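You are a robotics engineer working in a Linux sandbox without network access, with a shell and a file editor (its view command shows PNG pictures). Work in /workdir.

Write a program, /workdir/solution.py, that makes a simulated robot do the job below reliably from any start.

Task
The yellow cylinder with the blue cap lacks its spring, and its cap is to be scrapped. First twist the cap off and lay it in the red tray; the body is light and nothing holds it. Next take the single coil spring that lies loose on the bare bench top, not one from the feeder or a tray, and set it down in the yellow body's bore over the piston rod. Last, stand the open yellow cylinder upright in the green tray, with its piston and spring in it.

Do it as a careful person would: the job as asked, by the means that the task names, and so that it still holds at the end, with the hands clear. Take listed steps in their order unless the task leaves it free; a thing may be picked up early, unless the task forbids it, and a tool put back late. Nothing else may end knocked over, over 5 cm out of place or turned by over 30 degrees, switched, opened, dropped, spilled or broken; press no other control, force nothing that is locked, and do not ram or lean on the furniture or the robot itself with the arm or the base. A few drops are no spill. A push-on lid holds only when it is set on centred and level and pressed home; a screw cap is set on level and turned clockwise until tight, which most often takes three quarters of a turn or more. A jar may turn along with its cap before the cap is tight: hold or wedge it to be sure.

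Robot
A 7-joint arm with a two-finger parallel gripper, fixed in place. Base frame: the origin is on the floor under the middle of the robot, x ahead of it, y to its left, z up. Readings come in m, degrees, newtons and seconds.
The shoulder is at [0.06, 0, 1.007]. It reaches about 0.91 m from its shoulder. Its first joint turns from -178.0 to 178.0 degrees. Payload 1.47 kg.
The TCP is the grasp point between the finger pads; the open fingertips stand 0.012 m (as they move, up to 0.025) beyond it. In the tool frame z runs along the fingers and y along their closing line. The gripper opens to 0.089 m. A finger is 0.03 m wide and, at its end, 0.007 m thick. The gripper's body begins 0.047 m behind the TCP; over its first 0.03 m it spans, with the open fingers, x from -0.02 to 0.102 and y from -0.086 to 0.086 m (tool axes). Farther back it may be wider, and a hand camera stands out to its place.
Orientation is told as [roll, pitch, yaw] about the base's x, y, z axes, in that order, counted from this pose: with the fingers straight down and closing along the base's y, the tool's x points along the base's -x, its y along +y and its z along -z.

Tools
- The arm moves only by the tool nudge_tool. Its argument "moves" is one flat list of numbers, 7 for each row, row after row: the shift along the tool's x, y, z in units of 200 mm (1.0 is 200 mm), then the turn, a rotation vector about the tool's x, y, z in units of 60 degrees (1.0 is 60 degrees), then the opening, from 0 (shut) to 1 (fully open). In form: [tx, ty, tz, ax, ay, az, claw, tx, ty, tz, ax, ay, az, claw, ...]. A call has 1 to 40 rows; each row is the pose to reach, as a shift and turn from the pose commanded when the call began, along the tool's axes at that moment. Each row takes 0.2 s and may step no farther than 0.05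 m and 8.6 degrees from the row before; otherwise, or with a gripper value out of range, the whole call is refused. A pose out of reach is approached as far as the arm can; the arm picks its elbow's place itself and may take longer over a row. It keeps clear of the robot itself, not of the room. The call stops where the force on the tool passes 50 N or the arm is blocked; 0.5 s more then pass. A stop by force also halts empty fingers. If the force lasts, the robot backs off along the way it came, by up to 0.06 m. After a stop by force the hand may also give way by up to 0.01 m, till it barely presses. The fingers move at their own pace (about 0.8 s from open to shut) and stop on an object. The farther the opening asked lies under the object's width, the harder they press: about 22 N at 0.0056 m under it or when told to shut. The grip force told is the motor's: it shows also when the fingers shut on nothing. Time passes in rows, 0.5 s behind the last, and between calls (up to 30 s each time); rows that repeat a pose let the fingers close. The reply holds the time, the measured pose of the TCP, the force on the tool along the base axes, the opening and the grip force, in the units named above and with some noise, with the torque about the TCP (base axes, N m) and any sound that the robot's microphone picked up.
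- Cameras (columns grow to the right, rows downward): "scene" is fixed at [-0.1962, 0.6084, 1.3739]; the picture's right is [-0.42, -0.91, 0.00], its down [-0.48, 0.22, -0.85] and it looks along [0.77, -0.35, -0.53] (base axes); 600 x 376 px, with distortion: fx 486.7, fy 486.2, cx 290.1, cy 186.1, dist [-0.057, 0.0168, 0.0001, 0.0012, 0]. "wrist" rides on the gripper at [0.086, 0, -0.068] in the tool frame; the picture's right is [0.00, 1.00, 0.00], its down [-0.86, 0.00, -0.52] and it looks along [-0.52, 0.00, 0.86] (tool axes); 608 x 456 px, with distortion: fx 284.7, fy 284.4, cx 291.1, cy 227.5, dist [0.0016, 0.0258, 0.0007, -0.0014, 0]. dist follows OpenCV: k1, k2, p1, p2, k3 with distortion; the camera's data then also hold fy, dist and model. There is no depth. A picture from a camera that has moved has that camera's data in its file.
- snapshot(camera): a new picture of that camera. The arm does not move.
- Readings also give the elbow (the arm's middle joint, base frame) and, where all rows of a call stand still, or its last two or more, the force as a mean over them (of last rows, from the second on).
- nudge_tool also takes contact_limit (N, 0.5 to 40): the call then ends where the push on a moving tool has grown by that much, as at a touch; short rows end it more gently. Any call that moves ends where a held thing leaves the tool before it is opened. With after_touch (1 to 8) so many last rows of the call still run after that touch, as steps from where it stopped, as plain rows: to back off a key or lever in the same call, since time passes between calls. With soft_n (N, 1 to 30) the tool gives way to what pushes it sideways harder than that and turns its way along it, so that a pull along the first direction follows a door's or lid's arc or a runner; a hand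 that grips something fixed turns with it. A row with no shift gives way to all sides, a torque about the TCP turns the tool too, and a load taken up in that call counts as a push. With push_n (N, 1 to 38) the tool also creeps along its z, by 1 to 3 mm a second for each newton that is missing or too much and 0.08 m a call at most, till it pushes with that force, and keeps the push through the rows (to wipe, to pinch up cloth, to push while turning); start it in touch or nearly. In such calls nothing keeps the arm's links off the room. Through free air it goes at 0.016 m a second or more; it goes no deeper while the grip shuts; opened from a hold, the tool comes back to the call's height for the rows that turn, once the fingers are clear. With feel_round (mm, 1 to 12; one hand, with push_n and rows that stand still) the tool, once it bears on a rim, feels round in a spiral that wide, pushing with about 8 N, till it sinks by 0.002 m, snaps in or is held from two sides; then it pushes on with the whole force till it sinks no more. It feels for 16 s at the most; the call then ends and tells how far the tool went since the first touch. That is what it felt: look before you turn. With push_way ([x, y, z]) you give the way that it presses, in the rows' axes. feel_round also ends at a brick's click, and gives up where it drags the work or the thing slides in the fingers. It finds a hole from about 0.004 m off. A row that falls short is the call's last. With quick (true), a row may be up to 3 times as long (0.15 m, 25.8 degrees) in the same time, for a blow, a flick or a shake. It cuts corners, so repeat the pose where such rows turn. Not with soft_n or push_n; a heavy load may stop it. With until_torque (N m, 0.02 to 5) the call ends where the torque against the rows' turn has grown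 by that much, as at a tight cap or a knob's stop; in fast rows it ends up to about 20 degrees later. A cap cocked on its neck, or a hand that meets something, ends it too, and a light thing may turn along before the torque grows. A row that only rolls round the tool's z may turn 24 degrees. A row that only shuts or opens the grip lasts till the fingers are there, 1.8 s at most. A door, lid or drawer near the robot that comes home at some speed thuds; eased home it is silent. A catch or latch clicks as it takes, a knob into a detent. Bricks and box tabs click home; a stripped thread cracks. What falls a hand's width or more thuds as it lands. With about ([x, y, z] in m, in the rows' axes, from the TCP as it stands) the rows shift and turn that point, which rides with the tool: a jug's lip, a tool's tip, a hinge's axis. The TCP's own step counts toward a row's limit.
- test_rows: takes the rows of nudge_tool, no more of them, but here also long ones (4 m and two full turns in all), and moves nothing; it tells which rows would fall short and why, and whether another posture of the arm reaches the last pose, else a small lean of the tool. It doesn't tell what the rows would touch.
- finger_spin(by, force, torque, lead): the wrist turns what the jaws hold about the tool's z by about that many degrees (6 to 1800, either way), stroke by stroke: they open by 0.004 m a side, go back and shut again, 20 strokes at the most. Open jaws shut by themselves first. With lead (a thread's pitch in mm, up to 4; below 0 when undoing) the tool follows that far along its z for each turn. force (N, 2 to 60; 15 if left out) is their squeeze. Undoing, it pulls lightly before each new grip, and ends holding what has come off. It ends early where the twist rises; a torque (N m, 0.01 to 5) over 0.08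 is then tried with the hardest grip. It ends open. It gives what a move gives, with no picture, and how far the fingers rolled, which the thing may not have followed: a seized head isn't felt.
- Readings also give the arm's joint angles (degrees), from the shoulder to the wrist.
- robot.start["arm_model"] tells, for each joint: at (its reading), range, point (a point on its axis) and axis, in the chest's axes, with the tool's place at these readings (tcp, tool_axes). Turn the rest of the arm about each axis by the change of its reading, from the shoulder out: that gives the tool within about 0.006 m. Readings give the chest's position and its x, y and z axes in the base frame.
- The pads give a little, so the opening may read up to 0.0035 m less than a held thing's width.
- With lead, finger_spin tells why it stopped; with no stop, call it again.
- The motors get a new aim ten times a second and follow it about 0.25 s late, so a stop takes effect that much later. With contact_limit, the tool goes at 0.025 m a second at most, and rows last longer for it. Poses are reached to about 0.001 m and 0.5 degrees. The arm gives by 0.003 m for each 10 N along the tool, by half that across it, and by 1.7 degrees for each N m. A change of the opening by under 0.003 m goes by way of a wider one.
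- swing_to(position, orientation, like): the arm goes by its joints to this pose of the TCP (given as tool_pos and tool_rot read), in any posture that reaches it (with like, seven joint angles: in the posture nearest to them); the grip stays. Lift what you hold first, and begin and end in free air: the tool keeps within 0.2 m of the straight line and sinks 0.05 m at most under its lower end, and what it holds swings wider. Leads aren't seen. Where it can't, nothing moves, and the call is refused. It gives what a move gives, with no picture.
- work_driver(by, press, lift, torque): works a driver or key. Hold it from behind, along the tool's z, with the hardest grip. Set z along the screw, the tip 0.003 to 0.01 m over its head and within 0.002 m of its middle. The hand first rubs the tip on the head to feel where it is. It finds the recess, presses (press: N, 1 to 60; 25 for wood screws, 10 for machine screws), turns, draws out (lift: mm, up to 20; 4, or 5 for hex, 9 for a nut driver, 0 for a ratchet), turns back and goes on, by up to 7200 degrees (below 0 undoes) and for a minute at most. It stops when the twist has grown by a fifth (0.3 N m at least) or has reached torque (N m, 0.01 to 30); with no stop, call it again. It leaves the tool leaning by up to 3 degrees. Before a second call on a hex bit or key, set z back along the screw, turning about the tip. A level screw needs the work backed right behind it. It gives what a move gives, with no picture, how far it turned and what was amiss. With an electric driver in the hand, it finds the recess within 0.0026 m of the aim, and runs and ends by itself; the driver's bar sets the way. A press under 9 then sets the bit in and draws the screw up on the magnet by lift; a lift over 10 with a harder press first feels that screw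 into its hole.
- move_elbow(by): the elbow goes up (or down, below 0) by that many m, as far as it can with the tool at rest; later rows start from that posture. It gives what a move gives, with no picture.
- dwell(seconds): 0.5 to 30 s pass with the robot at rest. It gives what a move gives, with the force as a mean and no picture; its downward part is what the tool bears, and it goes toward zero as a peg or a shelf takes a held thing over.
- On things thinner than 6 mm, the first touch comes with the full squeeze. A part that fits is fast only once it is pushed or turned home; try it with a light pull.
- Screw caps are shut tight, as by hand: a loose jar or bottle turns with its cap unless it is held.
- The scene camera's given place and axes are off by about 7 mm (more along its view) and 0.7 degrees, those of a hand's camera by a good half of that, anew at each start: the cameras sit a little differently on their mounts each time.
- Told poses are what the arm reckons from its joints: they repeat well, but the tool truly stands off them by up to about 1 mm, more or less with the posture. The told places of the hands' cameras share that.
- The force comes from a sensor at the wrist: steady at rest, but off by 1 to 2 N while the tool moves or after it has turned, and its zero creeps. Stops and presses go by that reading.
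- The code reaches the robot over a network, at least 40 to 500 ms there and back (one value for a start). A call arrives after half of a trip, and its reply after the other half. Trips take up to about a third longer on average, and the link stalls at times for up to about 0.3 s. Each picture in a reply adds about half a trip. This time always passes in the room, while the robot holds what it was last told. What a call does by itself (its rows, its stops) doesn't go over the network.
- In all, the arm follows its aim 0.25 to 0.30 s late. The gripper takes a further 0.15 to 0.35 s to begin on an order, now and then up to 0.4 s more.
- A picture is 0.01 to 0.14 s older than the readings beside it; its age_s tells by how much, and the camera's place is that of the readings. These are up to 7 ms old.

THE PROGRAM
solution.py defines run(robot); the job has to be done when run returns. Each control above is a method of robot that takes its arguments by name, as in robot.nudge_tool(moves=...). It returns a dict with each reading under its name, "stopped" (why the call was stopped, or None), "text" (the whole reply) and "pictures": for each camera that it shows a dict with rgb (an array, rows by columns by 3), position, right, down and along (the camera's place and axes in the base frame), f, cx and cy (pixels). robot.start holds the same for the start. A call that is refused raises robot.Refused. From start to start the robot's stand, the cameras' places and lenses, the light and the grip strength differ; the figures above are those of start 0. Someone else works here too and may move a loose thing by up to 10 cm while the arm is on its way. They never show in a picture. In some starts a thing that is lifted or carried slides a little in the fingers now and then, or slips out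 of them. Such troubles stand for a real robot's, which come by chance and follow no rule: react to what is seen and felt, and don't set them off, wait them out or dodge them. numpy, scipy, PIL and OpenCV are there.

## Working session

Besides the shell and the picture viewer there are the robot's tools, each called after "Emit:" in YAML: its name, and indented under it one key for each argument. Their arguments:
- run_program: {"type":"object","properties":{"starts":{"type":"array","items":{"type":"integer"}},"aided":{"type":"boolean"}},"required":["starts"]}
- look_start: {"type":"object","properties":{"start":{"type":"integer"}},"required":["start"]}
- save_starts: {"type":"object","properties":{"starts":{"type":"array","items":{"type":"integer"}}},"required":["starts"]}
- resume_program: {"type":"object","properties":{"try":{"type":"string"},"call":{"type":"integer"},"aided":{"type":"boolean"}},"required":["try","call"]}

Start 0 reads:
t: 0.0
tool_pos: [0.3593, 0.2206, 1.0871]
tool_rot: [0.0, 0.0, 0.0]
force: [0.0, 0.0, 0.0]
torque: [0.0, 0.0, 0.0]
width: 0.0887
grip_force: 0.1
joint angles: [50.2, -21.0, -11.2, 117.7, -4.0, 83.0, -139.7]
elbow: [0.0321, -0.05, 1.2989]
chest position: [-0.0001, -0.0003, 1.007]
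chest axes: [[1.0, 0.0004, 0.0], [-0.0004, 1.0, 0.0], [0.0, 0.0, 1.0]]
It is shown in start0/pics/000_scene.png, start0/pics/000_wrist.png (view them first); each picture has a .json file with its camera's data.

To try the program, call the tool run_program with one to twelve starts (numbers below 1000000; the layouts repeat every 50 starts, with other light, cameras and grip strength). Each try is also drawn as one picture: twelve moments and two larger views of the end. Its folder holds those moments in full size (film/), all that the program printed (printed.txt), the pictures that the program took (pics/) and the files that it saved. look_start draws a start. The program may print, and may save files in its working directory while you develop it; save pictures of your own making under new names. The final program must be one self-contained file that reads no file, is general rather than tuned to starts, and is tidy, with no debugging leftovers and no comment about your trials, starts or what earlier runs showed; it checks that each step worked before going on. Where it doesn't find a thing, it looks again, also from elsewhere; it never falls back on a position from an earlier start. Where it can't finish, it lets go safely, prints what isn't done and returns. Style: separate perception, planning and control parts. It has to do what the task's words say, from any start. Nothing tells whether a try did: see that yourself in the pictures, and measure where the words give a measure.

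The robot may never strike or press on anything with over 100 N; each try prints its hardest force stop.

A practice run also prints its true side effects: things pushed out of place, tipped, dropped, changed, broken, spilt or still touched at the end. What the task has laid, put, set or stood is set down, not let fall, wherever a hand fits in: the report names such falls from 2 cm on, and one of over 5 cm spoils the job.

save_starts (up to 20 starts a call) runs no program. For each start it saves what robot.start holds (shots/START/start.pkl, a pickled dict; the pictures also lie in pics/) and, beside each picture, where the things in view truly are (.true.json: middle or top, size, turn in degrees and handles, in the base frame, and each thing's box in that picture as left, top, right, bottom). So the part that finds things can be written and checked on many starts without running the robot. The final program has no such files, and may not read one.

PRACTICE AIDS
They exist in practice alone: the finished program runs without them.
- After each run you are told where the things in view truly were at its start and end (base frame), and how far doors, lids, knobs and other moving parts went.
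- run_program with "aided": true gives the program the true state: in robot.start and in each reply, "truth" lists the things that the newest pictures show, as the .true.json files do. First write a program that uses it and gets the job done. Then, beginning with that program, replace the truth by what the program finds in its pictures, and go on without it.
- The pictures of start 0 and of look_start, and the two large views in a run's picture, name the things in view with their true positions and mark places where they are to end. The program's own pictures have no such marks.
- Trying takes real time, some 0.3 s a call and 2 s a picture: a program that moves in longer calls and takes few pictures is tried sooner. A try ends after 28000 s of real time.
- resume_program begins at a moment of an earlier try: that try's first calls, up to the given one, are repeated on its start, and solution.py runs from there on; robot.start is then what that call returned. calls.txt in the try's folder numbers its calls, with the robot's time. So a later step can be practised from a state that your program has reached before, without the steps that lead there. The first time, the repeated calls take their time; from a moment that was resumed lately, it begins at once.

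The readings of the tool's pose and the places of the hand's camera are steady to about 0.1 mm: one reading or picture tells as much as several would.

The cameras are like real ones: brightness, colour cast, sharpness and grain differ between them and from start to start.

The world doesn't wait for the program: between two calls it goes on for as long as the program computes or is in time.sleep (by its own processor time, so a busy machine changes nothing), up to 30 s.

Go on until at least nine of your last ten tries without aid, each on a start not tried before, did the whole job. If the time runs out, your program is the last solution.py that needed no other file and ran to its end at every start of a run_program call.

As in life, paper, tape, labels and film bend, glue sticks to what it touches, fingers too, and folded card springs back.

```bash
cd /workdir; ls -laR . | head -50; cat start0/pics/*.json; nproc; free -g; python3 -V; pip list 2>/dev/null
```

```text
.:
total 16
drwxr-xr-x  4 agent agent 4096 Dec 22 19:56 .
drwxr-xr-x 22 root  root  4096 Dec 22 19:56 ..
drwxr-xr-x  2 agent agent 4096 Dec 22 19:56 pics
drwxr-xr-x  3 agent agent 4096 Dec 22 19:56 start0

./pics:
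total 8
drwxr-xr-x 2 agent agent 4096 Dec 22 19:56 .
drwxr-xr-x 4 agent agent 4096 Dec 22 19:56 ..

./start0:
total 12
drwxr-xr-x 3 agent agent 4096 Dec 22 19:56 .
drwxr-xr-x 4 agent agent 4096 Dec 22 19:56 ..
drwxr-xr-x 2 agent agent 4096 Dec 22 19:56 pics

./start0/pics:
total 692
drwxr-xr-x 2 agent agent   4096 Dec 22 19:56 .
drwxr-xr-x 3 agent agent   4096 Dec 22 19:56 ..
-rw-r--r-- 1 agent agent    275 Jan  1  1970 000_scene.json
-rw-r--r-- 1 agent agent 295610 Jan  1  1970 000_scene.png
-rw-r--r-- 1 agent agent    271 Jan  1  1970 000_wrist.json
-rw-r--r-- 1 agent agent 389943 Jan  1  1970 000_wrist.png
{"position": [-0.1962, 0.6084, 1.3739], "right": [-0.4155, -0.9096, 0.0], "down": [-0.4795, 0.219, -0.8498], "along": [0.773, -0.3531, -0.5271], "f": 486.7, "cx": 290.1, "cy": 186.1, "fy": 486.2, "dist": [-0.057, 0.0168, 0.0001, 0.0012, 0], "model": "radial", "age_s": 0.075}{"position": [0.2726, 0.2211, 1.155], "right": [0.0001, 1.0, -0.0009], "down": [0.8554, 0.0003, 0.518], "along": [0.518, -0.0008, -0.8554], "f": 284.7, "cx": 291.1, "cy": 227.5, "fy": 284.4, "dist": [0.0016, 0.0258, 0.0007, -0.0014, 0], "model": "radial", "age_s": 0.041}2
               total        used        free      shared  buff/cache   available
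Mem:               3           0           3           0           0           3
Swap:              0           0           0
Python 3.13.15
```

View /workdir/start0/pics/000_scene.png

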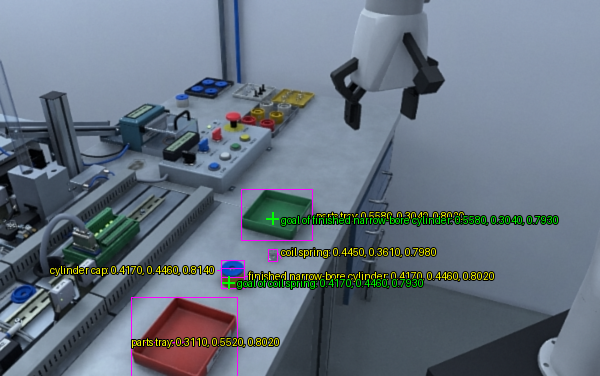

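View /workdir/start0/pics/000_wrist.png

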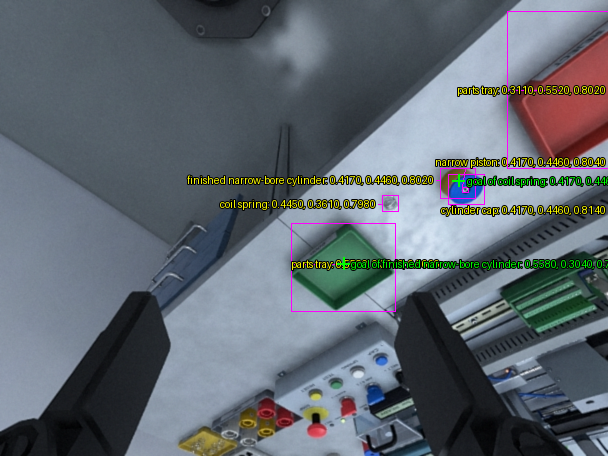

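Emit:
save_starts:
  starts: [0,1,2,3,4,5,6,7,8,9,10,11,12,13,14,15,16,17,18,19]

```text
shots/0: start.pkl, pics/000_scene.true.json, pics/000_wrist.true.json
shots/1: start.pkl, pics/000_scene.true.json, pics/000_wrist.true.json
shots/2: start.pkl, pics/000_scene.true.json, pics/000_wrist.true.json
shots/3: start.pkl, pics/000_scene.true.json, pics/000_wrist.true.json
shots/4: start.pkl, pics/000_scene.true.json, pics/000_wrist.true.json
shots/5: start.pkl, pics/000_scene.true.json, pics/000_wrist.true.json
shots/6: start.pkl, pics/000_scene.true.json, pics/000_wrist.true.json
shots/7: start.pkl, pics/000_scene.true.json, pics/000_wrist.true.json
shots/8: start.pkl, pics/000_scene.true.json, pics/000_wrist.true.json
shots/9: start.pkl, pics/000_scene.true.json, pics/000_wrist.true.json
shots/10: start.pkl, pics/000_scene.true.json, pics/000_wrist.true.json
shots/11: start.pkl, pics/000_scene.true.json, pics/000_wrist.true.json
shots/12: start.pkl, pics/000_scene.true.json, pics/000_wrist.true.json
shots/13: start.pkl, pics/000_scene.true.json, pics/000_wrist.true.json
shots/14: start.pkl, pics/000_scene.true.json, pics/000_wrist.true.json
shots/15: start.pkl, pics/000_scene.true.json, pics/000_wrist.true.json
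shots/16: start.pkl, pics/000_scene.true.json, pics/000_wrist.true.json
shots/17: start.pkl, pics/000_scene.true.json, pics/000_wrist.true.json
shots/18: start.pkl, pics/000_scene.true.json, pics/000_wrist.true.json
shots/19: start.pkl, pics/000_scene.true.json, pics/000_wrist.true.json
```

```bash
cd /workdir; python3 -c "import numpy, scipy, cv2, PIL; print(numpy.__version__, scipy.__version__, cv2.__version__, PIL.__version__)"; python3 -c "import matplotlib" ; python3 -c "import torch"; python3 -c "import sklearn"; which gcc g++
```

```text
2.3.5 1.16.1 4.12.0 12.3.0Traceback (most recent call last):
  File "<string>", line 1, in <module>
    import matplotlib
ModuleNotFoundError: No module named 'matplotlib'
Traceback (most recent call last):
  File "<string>", line 1, in <module>
    import torch
ModuleNotFoundError: No module named 'torch'
Traceback (most recent call last):
  File "<string>", line 1, in <module>
    import sklearn
ModuleNotFoundError: No module named 'sklearn'
which: no gcc in (/usr/local/sbin:/usr/local/bin:/usr/sbin:/usr/bin:/sbin:/bin)
which: no g++ in (/usr/local/sbin:/usr/local/bin:/usr/sbin:/usr/bin:/sbin:/bin)
```

```bash
cd /workdir; ls shots/0 shots/0/pics; cat shots/0/pics/*.true.json; python3 -c "
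import pickle
d=pickle.load(open('shots/0/start.pkl','rb'))
for k,v in d.items():
    if k=='pictures':
        for c,p in v.items(): print(c,{a:(b if a!='rgb' else b.shape) for a,b in p.items()})
    else: print(k,':',v)
"
```

```text
shots/0:
pics
start.pkl

shots/0/pics:
000_scene.json
000_scene.png
000_scene.true.json
000_wrist.json
000_wrist.png
000_wrist.true.json
{"time_s": 0.0, "things": [{"name": "finished narrow-bore cylinder", "centre": [0.417, 0.446, 0.802], "size": [0.04, 0.04, 0.025], "yaw": -45.0, "tilt": 0, "foot_top_z": [0.79, 0.815], "box": [221, 268, 244, 288]}, {"name": "coil spring", "centre": [0.445, 0.361, 0.798], "size": [0.017, 0.017, 0.017], "yaw": -45.0, "tilt": 0, "foot_top_z": [0.79, 0.807], "box": [268, 249, 277, 261]}, {"name": "yellow finished cylinder bore", "top": [0.417, 0.446, 0.793], "size": [0.018, 0.018], "yaw": -75.0}, {"name": "good tray", "top": [0.558, 0.304, 0.793], "size": [0.112, 0.102], "yaw": -45.0}, {"name": "cylinder cap", "centre": [0.417, 0.446, 0.814], "size": [0.04, 0.04, 0.01], "yaw": -45.0, "tilt": 0, "foot_top_z": [0.809, 0.819], "box": [221, 260, 244, 277]}, {"name": "parts tray", "centre": [0.558, 0.304, 0.802], "size": [0.12, 0.11, 0.025], "yaw": -45.0, "tilt": 0, "foot_top_z": [0.79, 0.815], "box": [241, 189, 312, 240]}, {"name": "narrow piston", "centre": [0.417, 0.446, 0.804], "size": [0.017, 0.017, 0.023], "yaw": -75.0, "tilt": 0, "foot_top_z": [0.793, 0.816]}, {"name": "parts tray", "centre": [0.311, 0.552, 0.802], "size": [0.12, 0.11, 0.025], "yaw": -45.0, "tilt": 0, "foot_top_z": [0.79, 0.815], "box": [131, 297, 237, 384]}]}{"time_s": 0.0, "things": [{"name": "finished narrow-bore cylinder", "centre": [0.417, 0.446, 0.802], "size": [0.04, 0.04, 0.025], "yaw": -45.0, "tilt": 0, "foot_top_z": [0.79, 0.815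], "box": [440, 168, 475, 198]}, {"name": "coil spring", "centre": [0.445, 0.361, 0.798], "size": [0.017, 0.017, 0.017], "yaw": -45.0, "tilt": 0, "foot_top_z": [0.79, 0.807], "box": [382, 195, 398, 211]}, {"name": "yellow finished cylinder bore", "top": [0.417, 0.446, 0.793], "size": [0.018, 0.018], "yaw": -75.0}, {"name": "good tray", "top": [0.558, 0.304, 0.793], "size": [0.112, 0.102], "yaw": -45.0}, {"name": "cylinder cap", "centre": [0.417, 0.446, 0.814], "size": [0.04, 0.04, 0.01], "yaw": -45.0, "tilt": 0, "foot_top_z": [0.809, 0.819], "box": [448, 174, 484, 204]}, {"name": "parts tray", "centre": [0.558, 0.304, 0.802], "size": [0.12, 0.11, 0.025], "yaw": -45.0, "tilt": 0, "foot_top_z": [0.79, 0.815], "box": [291, 223, 395, 311]}, {"name": "narrow piston", "centre": [0.417, 0.446, 0.804], "size": [0.017, 0.017, 0.023], "yaw": -75.0, "tilt": 0, "foot_top_z": [0.793, 0.816], "box": [462, 187, 468, 192]}, {"name": "parts tray", "centre": [0.311, 0.552, 0.802], "size": [0.12, 0.11, 0.025], "yaw": -45.0, "tilt": 0, "foot_top_z": [0.79, 0.815], "box": [507, 11, 620, 168]}]}stopped : None
text : t: 0.0
tool_pos: [0.3593, 0.2206, 1.0871]
tool_rot: [0.0, 0.0, 0.0]
force: [0.0, 0.0, 0.0]
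torque: [0.0, 0.0, 0.0]
width: 0.0887
grip_force: 0.1
joint angles: [50.2, -21.0, -11.2, 117.7, -4.0, 83.0, -139.7]
elbow: [0.0321, -0.05, 1.2989]
chest position: [-0.0001, -0.0003, 1.007]
chest axes: [[1.0, 0.0004, 0.0], [-0.0004, 1.0, 0.0], [0.0, 0.0, 1.0]]
t : 0.0
tool_pos : [0.3593, 0.2206, 1.0871]
tool_rot : [0.0, 0.0, 0.0]
force : [0.0, 0.0, 0.0]
torque : [0.0, 0.0, 0.0]
width : 0.0887
grip_force : 0.1
joint angles : [50.2, -21.0, -11.2, 117.7, -4.0, 83.0, -139.7]
elbow : [0.0321, -0.05, 1.2989]
chest position : [-0.0001, -0.0003, 1.007]
chest axes : [[1.0, 0.0004, 0.0], [-0.0004, 1.0, 0.0], [0.0, 0.0, 1.0]]
scene {'position': array([-0.1962,  0.6084,  1.3739]), 'right': array([-0.4155, -0.9096,  0.    ]), 'down': array([-0.4795,  0.219 , -0.8498]), 'along': array([ 0.773 , -0.3531, -0.5271]), 'f': 486.7, 'cx': 290.1, 'cy': 186.1, 'fy': 486.2, 'dist': array([-0.057 ,  0.0168,  0.0001,  0.0012,  0.    ]), 'model': 'radial', 'age_s': 0.075, 'rgb': (376, 600, 3)}
wrist {'position': array([0.2726, 0.2211, 1.155 ]), 'right': array([ 1.e-04,  1.e+00, -9.e-04]), 'down': array([8.554e-01, 3.000e-04, 5.180e-01]), 'along': array([ 5.180e-01, -8.000e-04, -8.554e-01]), 'f': 284.7, 'cx': 291.1, 'cy': 227.5, 'fy': 284.4, 'dist': array([ 0.0016,  0.0258,  0.0007, -0.0014,  0.    ]), 'model': 'radial', 'age_s': 0.041, 'rgb': (456, 608, 3)}
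arm_model : {'at': [50.22, -20.97, -11.17, 117.65, -4.01, 83.01, -139.71], 'range': [[-175.0, 175.0], [-116.0, 118.0], [-175.0, 175.0], [-3.0, 181.0], [-175.0, 175.0], [-95.0, 178.0], [-175.0, 175.0]], 'point': [[0.06, 0.0, 0.0], [0.06, 0.0, 0.0], [-0.0071, -0.0806, 0.2736], [0.0315, -0.0501, 0.292], [0.3016, 0.1715, 0.3268], [0.3016, 0.1715, 0.3268], [0.3596, 0.2206, 0.2298]], 'axis': [[0.0, 0.0, 1.0], [-0.7685, 0.6399, 0.0], [-0.229, -0.275, 0.9338], [-0.6382, 0.7668, 0.0693], [0.7574, 0.6414, -0.1224], [-0.6463, 0.7631, -0.0002], [-0.0004, -0.0006, -1.0]], 'slides': [False, False, False, False, False, False, False], 'tcp': [0.3595, 0.2205, 0.08], 'tool_axes': [[-1.0, 0.0005, 0.0004], [0.0005, 1.0, -0.0006], [-0.0004, -0.0006, -1.0]]}
```

Emit:
save_starts:
  starts: [20,21,22,23,24,25,26,27,28,29,30,31,32,33,34,35,36,37,38,39]

```text
shots/20: start.pkl, pics/000_scene.true.json, pics/000_wrist.true.json
shots/21: start.pkl, pics/000_scene.true.json, pics/000_wrist.true.json
shots/22: start.pkl, pics/000_scene.true.json, pics/000_wrist.true.json
shots/23: start.pkl, pics/000_scene.true.json, pics/000_wrist.true.json
shots/24: start.pkl, pics/000_scene.true.json, pics/000_wrist.true.json
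shots/25: start.pkl, pics/000_scene.true.json, pics/000_wrist.true.json
shots/26: start.pkl, pics/000_scene.true.json, pics/000_wrist.true.json
shots/27: start.pkl, pics/000_scene.true.json, pics/000_wrist.true.json
shots/28: start.pkl, pics/000_scene.true.json, pics/000_wrist.true.json
shots/29: start.pkl, pics/000_scene.true.json, pics/000_wrist.true.json
shots/30: start.pkl, pics/000_scene.true.json, pics/000_wrist.true.json
shots/31: start.pkl, pics/000_scene.true.json, pics/000_wrist.true.json
shots/32: start.pkl, pics/000_scene.true.json, pics/000_wrist.true.json
shots/33: start.pkl, pics/000_scene.true.json, pics/000_wrist.true.json
shots/34: start.pkl, pics/000_scene.true.json, pics/000_wrist.true.json
shots/35: start.pkl, pics/000_scene.true.json, pics/000_wrist.true.json
shots/36: start.pkl, pics/000_scene.true.json, pics/000_wrist.true.json
shots/37: start.pkl, pics/000_scene.true.json, pics/000_wrist.true.json
shots/38: start.pkl, pics/000_scene.true.json, pics/000_wrist.true.json
shots/39: start.pkl, pics/000_scene.true.json, pics/000_wrist.true.json
```

```bash
cd /workdir; cat > summ.py <<'E'
import pickle, json, sys, numpy as np
for s in range(int(sys.argv[1]),int(sys.argv[2])):
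    d=pickle.load(open(f'shots/{s}/start.pkl','rb'))
    print('==',s,d['tool_pos'],d['tool_rot'],d['joint angles'],d['chest position'],'cam',d['pictures']['scene']['position'],d['pictures']['scene']['along'],d['pictures']['scene']['f'],d['pictures']['wrist']['f'],d['pictures']['wrist']['rgb'].shape,d['pictures']['scene']['rgb'].shape)
    T={}
    for c in ('scene','wrist'):
        for t in json.load(open(f'shots/{s}/pics/000_{c}.true.json'))['things']:
            k=(t['name'],tuple(t.get('centre',t.get('top'))))
            T.setdefault(k,[t,''])[1]+=c[0] if 'box' in t else ''
    for k,(t,c) in sorted(T.items()):
        if 'bore' in k[0] and 'yellow' in k[0]: continue
        print('   ',k,t['size'],t['yaw'],t.get('tilt'),t.get('foot_top_z'),c)
E
python3 summ.py 0 12
```

```text
== 0 [0.3593, 0.2206, 1.0871] [0.0, 0.0, 0.0] [50.2, -21.0, -11.2, 117.7, -4.0, 83.0, -139.7] [-0.0001, -0.0003, 1.007] cam [-0.1962  0.6084  1.3739] [ 0.773  -0.3531 -0.5271] 486.7 284.7 (456, 608, 3) (376, 600, 3)
    ('coil spring', (0.445, 0.361, 0.798)) [0.017, 0.017, 0.017] -45.0 0 [0.79, 0.807] sw
    ('cylinder cap', (0.417, 0.446, 0.814)) [0.04, 0.04, 0.01] -45.0 0 [0.809, 0.819] sw
    ('finished narrow-bore cylinder', (0.417, 0.446, 0.802)) [0.04, 0.04, 0.025] -45.0 0 [0.79, 0.815] sw
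    ('good tray', (0.558, 0.304, 0.793)) [0.112, 0.102] -45.0 None None 
    ('narrow piston', (0.417, 0.446, 0.804)) [0.017, 0.017, 0.023] -75.0 0 [0.793, 0.816] w
    ('parts tray', (0.311, 0.552, 0.802)) [0.12, 0.11, 0.025] -45.0 0 [0.79, 0.815] sw
    ('parts tray', (0.558, 0.304, 0.802)) [0.12, 0.11, 0.025] -45.0 0 [0.79, 0.815] sw
== 1 [0.4527, 0.0957, 1.0064] [0.0, 0.0, 0.0] [56.4, -18.0, -38.1, 124.7, -11.7, 70.1, -156.3] [-0.0001, -0.0001, 1.007] cam [ 1.0237 -0.062   1.3322] [-0.7141  0.4221 -0.5584] 426.8 284.7 (456, 608, 3) (376, 600, 3)
    ('coil spring', (0.551, 0.325, 0.798)) [0.017, 0.017, 0.017] -45.0 0 [0.79, 0.807] sw
    ('cylinder cap', (0.523, 0.41, 0.814)) [0.04, 0.04, 0.01] -45.0 0 [0.809, 0.819] sw
    ('finished narrow-bore cylinder', (0.523, 0.41, 0.802)) [0.04, 0.04, 0.025] -45.0 0 [0.79, 0.815] sw
    ('good tray', (0.665, 0.269, 0.793)) [0.112, 0.102] -45.0 None None 
    ('parts tray', (0.665, 0.269, 0.802)) [0.12, 0.11, 0.025] -45.0 0 [0.79, 0.815] sw
== 2 [0.1816, 0.48, 1.0317] [0.0, 0.0, 0.0] [75.3, 3.1, 0.5, 102.6, -0.1, 74.2, -104.2] [-0.0, -0.0, 1.0069] cam [ 0.5982 -0.0837  1.5396] [-0.2507  0.6263 -0.7382] 483.8 284.7 (456, 608, 3) (376, 600, 3)
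    ('coil spring', (0.481, 0.396, 0.798)) [0.017, 0.017, 0.017] -45.0 0 [0.79, 0.807] sw
    ('cylinder cap', (0.452, 0.481, 0.814)) [0.04, 0.04, 0.01] -45.0 0 [0.809, 0.819] sw
    ('finished narrow-bore cylinder', (0.452, 0.481, 0.802)) [0.04, 0.04, 0.025] -45.0 0 [0.79, 0.815] sw
    ('good tray', (0.594, 0.34, 0.793)) [0.112, 0.102] -45.0 None None 
    ('parts tray', (0.346, 0.587, 0.802)) [0.12, 0.11, 0.025] -45.0 0 [0.79, 0.815] sw
== 3 [0.4263, 0.3216, 1.0659] [0.0, 0.0, 0.0] [39.3, 1.6, 2.0, 98.8, -0.1, 79.6, -138.7] [-0.0002, -0.0001, 1.0071] cam [ 0.5514 -0.1193  1.538 ] [-0.1091  0.6836 -0.7217] 486.7 284.7 (456, 608, 3) (376, 600, 3)
    ('coil spring', (0.552, 0.396, 0.798)) [0.017, 0.017, 0.017] -45.0 0 [0.79, 0.807] sw
    ('cylinder cap', (0.523, 0.481, 0.814)) [0.04, 0.04, 0.01] -45.0 0 [0.809, 0.819] sw
    ('finished narrow-bore cylinder', (0.523, 0.481, 0.802)) [0.04, 0.04, 0.025] -45.0 0 [0.79, 0.815] sw
    ('good tray', (0.665, 0.339, 0.793)) [0.112, 0.102] -45.0 None None 
    ('parts tray', (0.417, 0.587, 0.802)) [0.12, 0.11, 0.025] -45.0 0 [0.79, 0.815] sw
    ('parts tray', (0.665, 0.339, 0.802)) [0.12, 0.11, 0.025] -45.0 0 [0.79, 0.815] sw
== 4 [0.2191, 0.4272, 1.0319] [0.0, 0.0, 0.1] [66.6, -4.4, 2.8, 111.2, 0.2, 73.3, -110.7] [0.0, 0.0, 1.0071] cam [ 0.8153 -0.1514  1.4101] [-0.5296  0.5754 -0.6233] 441.7 284.7 (456, 608, 3) (376, 600, 3)
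    ('coil spring', (0.481, 0.325, 0.798)) [0.017, 0.017, 0.017] -45.0 0 [0.79, 0.807] sw
    ('cylinder cap', (0.452, 0.41, 0.814)) [0.04, 0.04, 0.01] -45.0 0 [0.809, 0.819] sw
    ('finished narrow-bore cylinder', (0.452, 0.41, 0.802)) [0.04, 0.04, 0.025] -45.0 0 [0.79, 0.815] sw
    ('good tray', (0.594, 0.269, 0.793)) [0.112, 0.102] -45.0 None None 
    ('parts tray', (0.346, 0.516, 0.802)) [0.12, 0.11, 0.025] -45.0 0 [0.79, 0.815] sw
== 5 [0.1855, 0.3164, 1.1103] [0.0, 0.0, 0.1] [67.3, -26.0, 0.8, 118.2, 0.4, 87.7, -112.1] [-0.0001, 0.0002, 1.0071] cam [0.3843 0.9617 1.3846] [ 0.029  -0.8045 -0.5933] 486.7 284.7 (456, 608, 3) (376, 600, 3)
    ('coil spring', (0.516, 0.361, 0.798)) [0.017, 0.017, 0.017] -45.0 0 [0.79, 0.807] sw
    ('cylinder cap', (0.488, 0.446, 0.814)) [0.04, 0.04, 0.01] -45.0 0 [0.809, 0.819] sw
    ('finished narrow-bore cylinder', (0.488, 0.446, 0.802)) [0.04, 0.04, 0.025] -45.0 0 [0.79, 0.815] sw
    ('good tray', (0.629, 0.304, 0.793)) [0.112, 0.102] -45.0 None None 
    ('parts tray', (0.382, 0.552, 0.802)) [0.12, 0.11, 0.025] -45.0 0 [0.79, 0.815] sw
== 6 [0.3755, 0.1093, 1.0843] [0.0, 0.1, 0.0] [69.0, -36.6, -35.0, 123.0, -20.0, 88.5, -139.8] [0.0001, -0.0001, 1.0069] cam [0.9425 0.4277 1.4394] [-0.7083 -0.1123 -0.697 ] 416.8 284.7 (456, 608, 3) (376, 600, 3)
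    ('coil spring', (0.445, 0.361, 0.798)) [0.017, 0.017, 0.017] -45.0 0 [0.79, 0.807] sw
    ('cylinder cap', (0.417, 0.446, 0.814)) [0.04, 0.04, 0.01] -45.0 0 [0.809, 0.819] sw
    ('finished narrow-bore cylinder', (0.417, 0.446, 0.802)) [0.04, 0.04, 0.025] -45.0 0 [0.79, 0.815] sw
    ('good tray', (0.558, 0.304, 0.793)) [0.112, 0.102] -45.0 None None 
    ('parts tray', (0.558, 0.304, 0.802)) [0.12, 0.11, 0.025] -45.0 0 [0.79, 0.815] sw
== 7 [0.0873, 0.3972, 1.0512] [-0.1, 0.0, 0.0] [85.9, -15.6, 0.1, 119.2, 0.1, 76.6, -94.0] [0.0001, -0.0, 1.007] cam [ 0.748  -0.1796  1.4964] [-0.372   0.614  -0.6962] 465.4 284.7 (456, 608, 3) (376, 600, 3)
    ('coil spring', (0.551, 0.325, 0.798)) [0.017, 0.017, 0.017] -45.0 0 [0.79, 0.807] sw
    ('finished narrow-bore cylinder', (0.523, 0.41, 0.802)) [0.04, 0.04, 0.025] -45.0 0 [0.79, 0.815] sw
    ('good tray', (0.665, 0.269, 0.793)) [0.112, 0.102] -45.0 None None 
    ('parts tray', (0.417, 0.516, 0.802)) [0.12, 0.11, 0.025] -45.0 0 [0.79, 0.815] sw
== 8 [0.3297, 0.3831, 1.0445] [0.1, -0.1, 0.0] [53.7, -2.2, 1.1, 106.7, 0.0, 75.4, -125.1] [-0.0, -0.0001, 1.0071] cam [ 0.5896 -0.0437  1.5694] [-0.2455  0.5789 -0.7776] 478.3 284.7 (456, 608, 3) (376, 600, 3)
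    ('coil spring', (0.481, 0.396, 0.798)) [0.017, 0.017, 0.017] -45.0 0 [0.79, 0.807] sw
    ('cylinder cap', (0.452, 0.481, 0.814)) [0.04, 0.04, 0.01] -45.0 0 [0.809, 0.819] sw
    ('finished narrow-bore cylinder', (0.452, 0.481, 0.802)) [0.04, 0.04, 0.025] -45.0 0 [0.79, 0.815] sw
    ('good tray', (0.594, 0.34, 0.793)) [0.112, 0.102] -45.0 None None 
    ('parts tray', (0.346, 0.587, 0.802)) [0.12, 0.11, 0.025] -45.0 0 [0.79, 0.815] sw
    ('parts tray', (0.594, 0.34, 0.802)) [0.12, 0.11, 0.025] -45.0 0 [0.79, 0.815] sw
== 9 [0.0379, 0.412, 1.0571] [0.0, 0.0, 0.1] [91.9, -13.0, 1.1, 115.8, 0.2, 77.2, -87.2] [-0.0001, -0.0, 1.007] cam [ 0.4413 -0.3431  1.3771] [-0.0677  0.868  -0.4919] 486.7 284.7 (456, 608, 3) (376, 600, 3)
    ('coil spring', (0.551, 0.396, 0.798)) [0.017, 0.017, 0.017] -45.0 0 [0.79, 0.807] sw
    ('finished narrow-bore cylinder', (0.523, 0.481, 0.802)) [0.04, 0.04, 0.025] -45.0 0 [0.79, 0.815] sw
    ('good tray', (0.665, 0.34, 0.793)) [0.112, 0.102] -45.0 None None 
== 10 [0.2195, 0.4189, 1.1004] [0.0, 0.0, 0.1] [67.7, -5.6, 1.3, 101.2, 0.1, 84.3, -111.1] [0.0, -0.0001, 1.007] cam [ 0.6492 -0.1461  1.5244] [-0.3171  0.6043 -0.7309] 468.6 284.7 (456, 608, 3) (376, 600, 3)
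    ('coil spring', (0.481, 0.325, 0.798)) [0.017, 0.017, 0.017] -45.0 0 [0.79, 0.807] sw
    ('cylinder cap', (0.452, 0.41, 0.814)) [0.04, 0.04, 0.01] -45.0 0 [0.809, 0.819] sw
    ('finished narrow-bore cylinder', (0.452, 0.41, 0.802)) [0.04, 0.04, 0.025] -45.0 0 [0.79, 0.815] sw
    ('good tray', (0.594, 0.269, 0.793)) [0.112, 0.102] -45.0 None None 
    ('parts tray', (0.346, 0.516, 0.802)) [0.12, 0.11, 0.025] -45.0 0 [0.79, 0.815] sw
== 11 [0.3118, 0.3801, 1.0525] [0.0, 0.0, 0.0] [55.7, -4.6, 0.8, 108.0, 0.0, 76.6, -123.6] [0.0001, 0.0001, 1.007] cam [ 0.5168 -0.2015  1.495 ] [-0.1054  0.736  -0.6687] 486.7 284.7 (456, 608, 3) (376, 600, 3)
    ('coil spring', (0.516, 0.361, 0.798)) [0.017, 0.017, 0.017] -45.0 0 [0.79, 0.807] sw
    ('cylinder cap', (0.488, 0.446, 0.814)) [0.04, 0.04, 0.01] -45.0 0 [0.809, 0.819] sw
    ('finished narrow-bore cylinder', (0.488, 0.446, 0.802)) [0.04, 0.04, 0.025] -45.0 0 [0.79, 0.815] sw
    ('good tray', (0.629, 0.304, 0.793)) [0.112, 0.102] -45.0 None None 
    ('parts tray', (0.382, 0.552, 0.802)) [0.12, 0.11, 0.025] -45.0 0 [0.79, 0.815] sw
    ('parts tray', (0.629, 0.304, 0.802)) [0.12, 0.11, 0.025] -45.0 0 [0.79, 0.815] sw
```

Emit:
save_starts:
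  starts: [40,41,42,43,44,45,46,47,48,49]

```text
shots/40: start.pkl, pics/000_scene.true.json, pics/000_wrist.true.json
shots/41: start.pkl, pics/000_scene.true.json, pics/000_wrist.true.json
shots/42: start.pkl, pics/000_scene.true.json, pics/000_wrist.true.json
shots/43: start.pkl, pics/000_scene.true.json, pics/000_wrist.true.json
shots/44: start.pkl, pics/000_scene.true.json, pics/000_wrist.true.json
shots/45: start.pkl, pics/000_scene.true.json, pics/000_wrist.true.json
shots/46: start.pkl, pics/000_scene.true.json, pics/000_wrist.true.json
shots/47: start.pkl, pics/000_scene.true.json, pics/000_wrist.true.json
shots/48: start.pkl, pics/000_scene.true.json, pics/000_wrist.true.json
shots/49: start.pkl, pics/000_scene.true.json, pics/000_wrist.true.json
```

```bash
cd /workdir; cat > summ2.py <<'E'
import pickle, json, sys, numpy as np
for s in range(int(sys.argv[1]),int(sys.argv[2])):
    d=pickle.load(open(f'shots/{s}/start.pkl','rb'))
    T={}
    for c in ('scene','wrist'):
        for t in json.load(open(f'shots/{s}/pics/000_{c}.true.json'))['things']:
            k=(t['name'],tuple(t.get('centre',t.get('top'))))
            T.setdefault(k,[t,''])[1]+=c[0] if 'box' in t else ''
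    o=f"{s} {np.round(d['tool_pos'],2)} "
    for k,(t,c) in sorted(T.items()):
        if k[0] in('yellow finished cylinder bore','cylinder cap','narrow piston','good tray'): continue
        o+=f"{k[0][:5]} {k[1]} {t['yaw']:.0f} {c} "
    print(o)
E
python3 summ2.py 0 40
cat > mont.py <<'E'
import sys,cv2,numpy as np
def mont(files,out,cols=3,scale=1):
    ims=[cv2.imread(f) if isinstance(f,str) else f for f in files]
    ims=[cv2.resize(i,None,fx=scale,fy=scale,interpolation=cv2.INTER_CUBIC if scale>1 else cv2.INTER_AREA) for i in ims]
    h=max(i.shape[0] for i in ims);w=max(i.shape[1] for i in ims)
    rows=(len(ims)+cols-1)//cols
    M=np.zeros((rows*h,cols*w,3),np.uint8)
    for k,i in enumerate(ims):
        M[k//cols*h:k//cols*h+i.shape[0],k%cols*w:k%cols*w+i.shape[1]]=i
    cv2.imwrite(out,M)
if __name__=='__main__':
    mont(sys.argv[4:],sys.argv[1],int(sys.argv[2]),float(sys.argv[3]))
E
mkdir -p v; python3 mont.py v/a.png 3 1 shots/{0,1,2,3,4,5,6,7,9}/pics/000_scene.png;  python3 mont.py v/b.png 3 1 shots/{0,1,2,3,4,5,6,7,9}/pics/000_wrist.png
```

```text
0 [0.36 0.22 1.09] coil  (0.445, 0.361, 0.798) -45 sw finis (0.417, 0.446, 0.802) -45 sw parts (0.311, 0.552, 0.802) -45 sw parts (0.558, 0.304, 0.802) -45 sw 
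1 [0.45 0.1  1.01] coil  (0.551, 0.325, 0.798) -45 sw finis (0.523, 0.41, 0.802) -45 sw parts (0.665, 0.269, 0.802) -45 sw 
2 [0.18 0.48 1.03] coil  (0.481, 0.396, 0.798) -45 sw finis (0.452, 0.481, 0.802) -45 sw parts (0.346, 0.587, 0.802) -45 sw 
3 [0.43 0.32 1.07] coil  (0.552, 0.396, 0.798) -45 sw finis (0.523, 0.481, 0.802) -45 sw parts (0.417, 0.587, 0.802) -45 sw parts (0.665, 0.339, 0.802) -45 sw 
4 [0.22 0.43 1.03] coil  (0.481, 0.325, 0.798) -45 sw finis (0.452, 0.41, 0.802) -45 sw parts (0.346, 0.516, 0.802) -45 sw 
5 [0.19 0.32 1.11] coil  (0.516, 0.361, 0.798) -45 sw finis (0.488, 0.446, 0.802) -45 sw parts (0.382, 0.552, 0.802) -45 sw 
6 [0.38 0.11 1.08] coil  (0.445, 0.361, 0.798) -45 sw finis (0.417, 0.446, 0.802) -45 sw parts (0.558, 0.304, 0.802) -45 sw 
7 [0.09 0.4  1.05] coil  (0.551, 0.325, 0.798) -45 sw finis (0.523, 0.41, 0.802) -45 sw parts (0.417, 0.516, 0.802) -45 sw 
8 [0.33 0.38 1.04] coil  (0.481, 0.396, 0.798) -45 sw finis (0.452, 0.481, 0.802) -45 sw parts (0.346, 0.587, 0.802) -45 sw parts (0.594, 0.34, 0.802) -45 sw 
9 [0.04 0.41 1.06] coil  (0.551, 0.396, 0.798) -45 sw finis (0.523, 0.481, 0.802) -45 sw 
10 [0.22 0.42 1.1 ] coil  (0.481, 0.325, 0.798) -45 sw finis (0.452, 0.41, 0.802) -45 sw parts (0.346, 0.516, 0.802) -45 sw 
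11 [0.31 0.38 1.05] coil  (0.516, 0.361, 0.798) -45 sw finis (0.488, 0.446, 0.802) -45 sw parts (0.382, 0.552, 0.802) -45 sw parts (0.629, 0.304, 0.802) -45 sw Traceback (most recent call last):
  File "/workdir/summ2.py", line 12, in <module>
    o+=f"{k[0][:5]} {k[1]} {t['yaw']:.0f} {c} "
                            ~^^^^^^^
KeyError: 'yaw'
```

```bash
cd /workdir; sed -i "s/{t\['yaw'\]:.0f}/{t.get('yaw')}/" summ2.py; python3 summ2.py 12 50; cat shots/12/pics/000_wrist.true.json
```

```text
12 [0.4  0.27 1.1 ] cap f (0.732, 0.386, 0.84) None sw coil  (0.445, 0.361, 0.798) -45.0 sw finis (0.417, 0.446, 0.802) -45.0 sw parts (0.311, 0.552, 0.802) -45.0 sw parts (0.558, 0.304, 0.802) -45.0 sw 
13 [0.37 0.1  1.1 ] coil  (0.551, 0.325, 0.798) -45.0 sw finis (0.523, 0.41, 0.802) -45.0 sw 
14 [0.07 0.5  1.01] coil  (0.481, 0.396, 0.798) -45.0 sw finis (0.452, 0.481, 0.802) -45.0 sw parts (0.346, 0.587, 0.802) -45.0 sw 
15 [0.13 0.49 1.08] coil  (0.551, 0.396, 0.798) -45.0 sw finis (0.523, 0.481, 0.802) -45.0 sw parts (0.417, 0.587, 0.802) -45.0 sw 
16 [0.13 0.34 1.09] coil  (0.481, 0.325, 0.798) -45.0 sw finis (0.452, 0.41, 0.802) -45.0 sw parts (0.346, 0.516, 0.802) -45.0 sw 
17 [0.47 0.26 1.09] cap f (0.802, 0.386, 0.84) None sw coil  (0.516, 0.361, 0.798) -45.0 sw finis (0.488, 0.446, 0.802) -45.0 sw parts (0.382, 0.552, 0.802) -45.0 sw parts (0.629, 0.304, 0.802) -45.0 sw 
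18 [0.07 0.4  1.11] coil  (0.445, 0.361, 0.798) -45.0 sw finis (0.417, 0.446, 0.802) -45.0 sw parts (0.311, 0.552, 0.802) -45.0 sw 
19 [0.23 0.36 1.06] coil  (0.551, 0.325, 0.798) -45.0 sw finis (0.523, 0.41, 0.802) -45.0 sw parts (0.417, 0.516, 0.802) -45.0 sw 
20 [0.43 0.3  1.02] belt  (0.812, 0.466, 0.849) None sw cap f (0.767, 0.421, 0.84) None sw coil  (0.481, 0.396, 0.798) -45.0 sw finis (0.452, 0.481, 0.802) -45.0 sw parts (0.346, 0.587, 0.802) -45.0 sw parts (0.594, 0.34, 0.802) -45.0 sw sprin (0.804, 0.384, 0.84) None sw test  (0.841, 0.348, 0.84) None sw 
21 [0.42 0.22 1.05] coil  (0.551, 0.396, 0.798) -45.0 sw finis (0.523, 0.481, 0.802) -45.0 sw parts (0.417, 0.587, 0.802) -45.0 sw parts (0.665, 0.34, 0.802) -45.0 sw 
22 [0.38 0.26 1.05] cap f (0.767, 0.35, 0.84) None sw coil  (0.481, 0.325, 0.798) -45.0 sw finis (0.452, 0.41, 0.802) -45.0 sw parts (0.346, 0.516, 0.802) -45.0 sw parts (0.594, 0.269, 0.802) -45.0 sw 
23 [0.1  0.38 1.02] coil  (0.516, 0.361, 0.798) -45.0 sw finis (0.488, 0.446, 0.802) -45.0 sw parts (0.382, 0.552, 0.802) -45.0 sw 
24 [0.34 0.3  1.01] cap f (0.732, 0.386, 0.84) None sw coil  (0.445, 0.361, 0.798) -45.0 sw finis (0.417, 0.446, 0.802) -45.0 sw parts (0.311, 0.552, 0.802) -45.0 sw parts (0.558, 0.304, 0.802) -45.0 sw 
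25 [0.36 0.3  1.08] coil  (0.551, 0.325, 0.798) -45.0 sw finis (0.523, 0.41, 0.802) -45.0 sw parts (0.417, 0.516, 0.802) -45.0 sw parts (0.665, 0.269, 0.802) -45.0 sw 
26 [0.34 0.32 1.02] coil  (0.481, 0.396, 0.798) -45.0 sw finis (0.452, 0.481, 0.802) -45.0 sw parts (0.346, 0.587, 0.802) -45.0 sw parts (0.594, 0.34, 0.802) -45.0 sw 
27 [0.35 0.4  1.1 ] coil  (0.552, 0.396, 0.798) -45.0 sw finis (0.523, 0.481, 0.802) -45.0 sw parts (0.417, 0.587, 0.802) -45.0 sw parts (0.665, 0.339, 0.802) -45.0 sw 
28 [ 0.39 -0.04  1.05] coil  (0.481, 0.325, 0.798) -45.0 sw finis (0.452, 0.41, 0.802) -45.0 s parts (0.594, 0.269, 0.802) -45.0 sw 
29 [0.38 0.08 1.07] coil  (0.516, 0.361, 0.798) -45.0 sw finis (0.488, 0.446, 0.802) -45.0 sw parts (0.629, 0.304, 0.802) -45.0 sw 
30 [0.32 0.31 1.02] coil  (0.551, 0.325, 0.798) -45.0 sw finis (0.523, 0.41, 0.802) -45.0 sw parts (0.417, 0.516, 0.802) -45.0 sw parts (0.665, 0.269, 0.802) -45.0 sw 
31 [0.08 0.41 1.08] coil  (0.481, 0.396, 0.798) -45.0 sw finis (0.452, 0.481, 0.802) -45.0 sw parts (0.346, 0.587, 0.802) -45.0 sw 
32 [0.25 0.29 1.09] coil  (0.551, 0.396, 0.798) -45.0 sw finis (0.523, 0.481, 0.802) -45.0 sw parts (0.417, 0.587, 0.802) -45.0 sw 
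33 [0.39 0.04 1.1 ] coil  (0.481, 0.325, 0.798) -45.0 sw finis (0.452, 0.41, 0.802) -45.0 sw parts (0.594, 0.269, 0.802) -45.0 sw 
34 [0.05 0.43 1.01] coil  (0.516, 0.361, 0.798) -45.0 sw finis (0.488, 0.446, 0.802) -45.0 sw parts (0.382, 0.552, 0.802) -45.0 sw 
35 [0.39 0.28 1.1 ] coil  (0.481, 0.396, 0.798) -45.0 sw finis (0.452, 0.481, 0.802) -45.0 sw parts (0.346, 0.587, 0.802) -45.0 sw parts (0.594, 0.34, 0.802) -45.0 sw 
36 [0.39 0.04 1.09] coil  (0.551, 0.396, 0.798) -45.0 sw finis (0.523, 0.481, 0.802) -45.0 sw 
37 [ 0.47 -0.01  1.02] coil  (0.481, 0.325, 0.798) -45.0 sw finis (0.452, 0.41, 0.802) -45.0 s parts (0.594, 0.269, 0.802) -45.0 sw 
38 [0.14 0.43 1.07] coil  (0.516, 0.361, 0.798) -45.0 sw finis (0.488, 0.446, 0.802) -45.0 sw parts (0.382, 0.552, 0.802) -45.0 sw 
39 [0.09 0.51 1.08] coil  (0.481, 0.396, 0.798) -45.0 sw finis (0.452, 0.481, 0.802) -45.0 sw parts (0.346, 0.587, 0.802) -45.0 sw 
40 [0.35 0.32 1.11] coil  (0.551, 0.396, 0.798) -45.0 sw finis (0.523, 0.481, 0.802) -45.0 sw parts (0.417, 0.587, 0.802) -45.0 sw parts (0.665, 0.34, 0.802) -45.0 sw 
41 [0.46 0.22 1.01] air v (0.857, 0.35, 0.849) None w belt  (0.812, 0.395, 0.849) None w cap f (0.767, 0.35, 0.84) None sw coil  (0.481, 0.325, 0.798) -45.0 sw finis (0.452, 0.41, 0.802) -45.0 sw parts (0.346, 0.516, 0.802) -45.0 sw parts (0.594, 0.269, 0.802) -45.0 sw sprin (0.804, 0.314, 0.84) None w test  (0.841, 0.277, 0.84) None w 
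42 [0.18 0.45 1.02] coil  (0.516, 0.361, 0.798) -45.0 sw finis (0.488, 0.446, 0.802) -45.0 sw parts (0.382, 0.552, 0.802) -45.0 sw 
43 [0.22 0.47 1.05] coil  (0.551, 0.396, 0.798) -45.0 sw finis (0.523, 0.481, 0.802) -45.0 sw parts (0.417, 0.587, 0.802) -45.0 sw 
44 [0.25 0.35 1.02] coil  (0.481, 0.325, 0.798) -45.0 sw finis (0.452, 0.41, 0.802) -45.0 sw parts (0.346, 0.516, 0.802) -45.0 sw parts (0.594, 0.269, 0.802) -45.0 sw 
45 [ 0.53 -0.01  1.03] coil  (0.516, 0.361, 0.798) -45.0 s finis (0.488, 0.446, 0.802) -45.0 s parts (0.629, 0.304, 0.802) -45.0 sw 
46 [0.46 0.06 1.02] coil  (0.481, 0.325, 0.798) -45.0 sw finis (0.452, 0.41, 0.802) -45.0 s parts (0.594, 0.269, 0.802) -45.0 sw 
47 [0.11 0.48 1.06] coil  (0.516, 0.361, 0.798) -45.0 sw finis (0.488, 0.446, 0.802) -45.0 sw parts (0.382, 0.552, 0.802) -45.0 sw 
48 [0.3  0.31 1.03] coil  (0.516, 0.361, 0.798) -45.0 sw finis (0.488, 0.446, 0.802) -45.0 sw parts (0.382, 0.552, 0.802) -45.0 sw parts (0.629, 0.304, 0.802) -45.0 sw 
49 [0.05 0.4  1.04] coil  (0.516, 0.361, 0.798) -45.0 sw finis (0.488, 0.446, 0.802) -45.0 sw parts (0.382, 0.552, 0.802) -45.0 sw 
{"time_s": 0.0, "things": [{"name": "finished narrow-bore cylinder", "centre": [0.417, 0.446, 0.802], "size": [0.04, 0.04, 0.025], "yaw": -45.0, "tilt": 0, "foot_top_z": [0.79, 0.815], "box": [413, 125, 448, 159]}, {"name": "coil spring", "centre": [0.445, 0.361, 0.798], "size": [0.017, 0.017, 0.017], "yaw": -45.0, "tilt": 0, "foot_top_z": [0.79, 0.807], "box": [354, 157, 370, 173]}, {"name": "yellow finished cylinder bore", "top": [0.417, 0.446, 0.793], "size": [0.018, 0.018], "yaw": -75.0}, {"name": "good tray", "top": [0.558, 0.304, 0.793], "size": [0.112, 0.102], "yaw": -45.0}, {"name": "cylinder cap", "centre": [0.417, 0.446, 0.814], "size": [0.04, 0.04, 0.01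], "yaw": -45.0, "tilt": 0, "foot_top_z": [0.809, 0.819], "box": [421, 130, 457, 164]}, {"name": "parts tray", "centre": [0.558, 0.304, 0.802], "size": [0.12, 0.11, 0.025], "yaw": -45.0, "tilt": 0, "foot_top_z": [0.79, 0.815], "box": [263, 188, 370, 283]}, {"name": "narrow piston", "centre": [0.417, 0.446, 0.804], "size": [0.017, 0.017, 0.023], "yaw": -75.0, "tilt": 0, "foot_top_z": [0.793, 0.816], "box": [435, 144, 441, 151]}, {"name": "parts tray", "centre": [0.311, 0.552, 0.802], "size": [0.12, 0.11, 0.025], "yaw": -45.0, "tilt": 0, "foot_top_z": [0.79, 0.815], "box": [479, -21, 624, 123]}, {"name": "cap feed button", "centre": [0.732, 0.386, 0.84], "handles": [[0.732, 0.386, 0.845]], "moves": "slides", "axis": [0.0, 0.0, -1.0], "now": -0.0, "shut_open": [0.0, 0.004], "box": [354, 332, 367, 342]}]}
```

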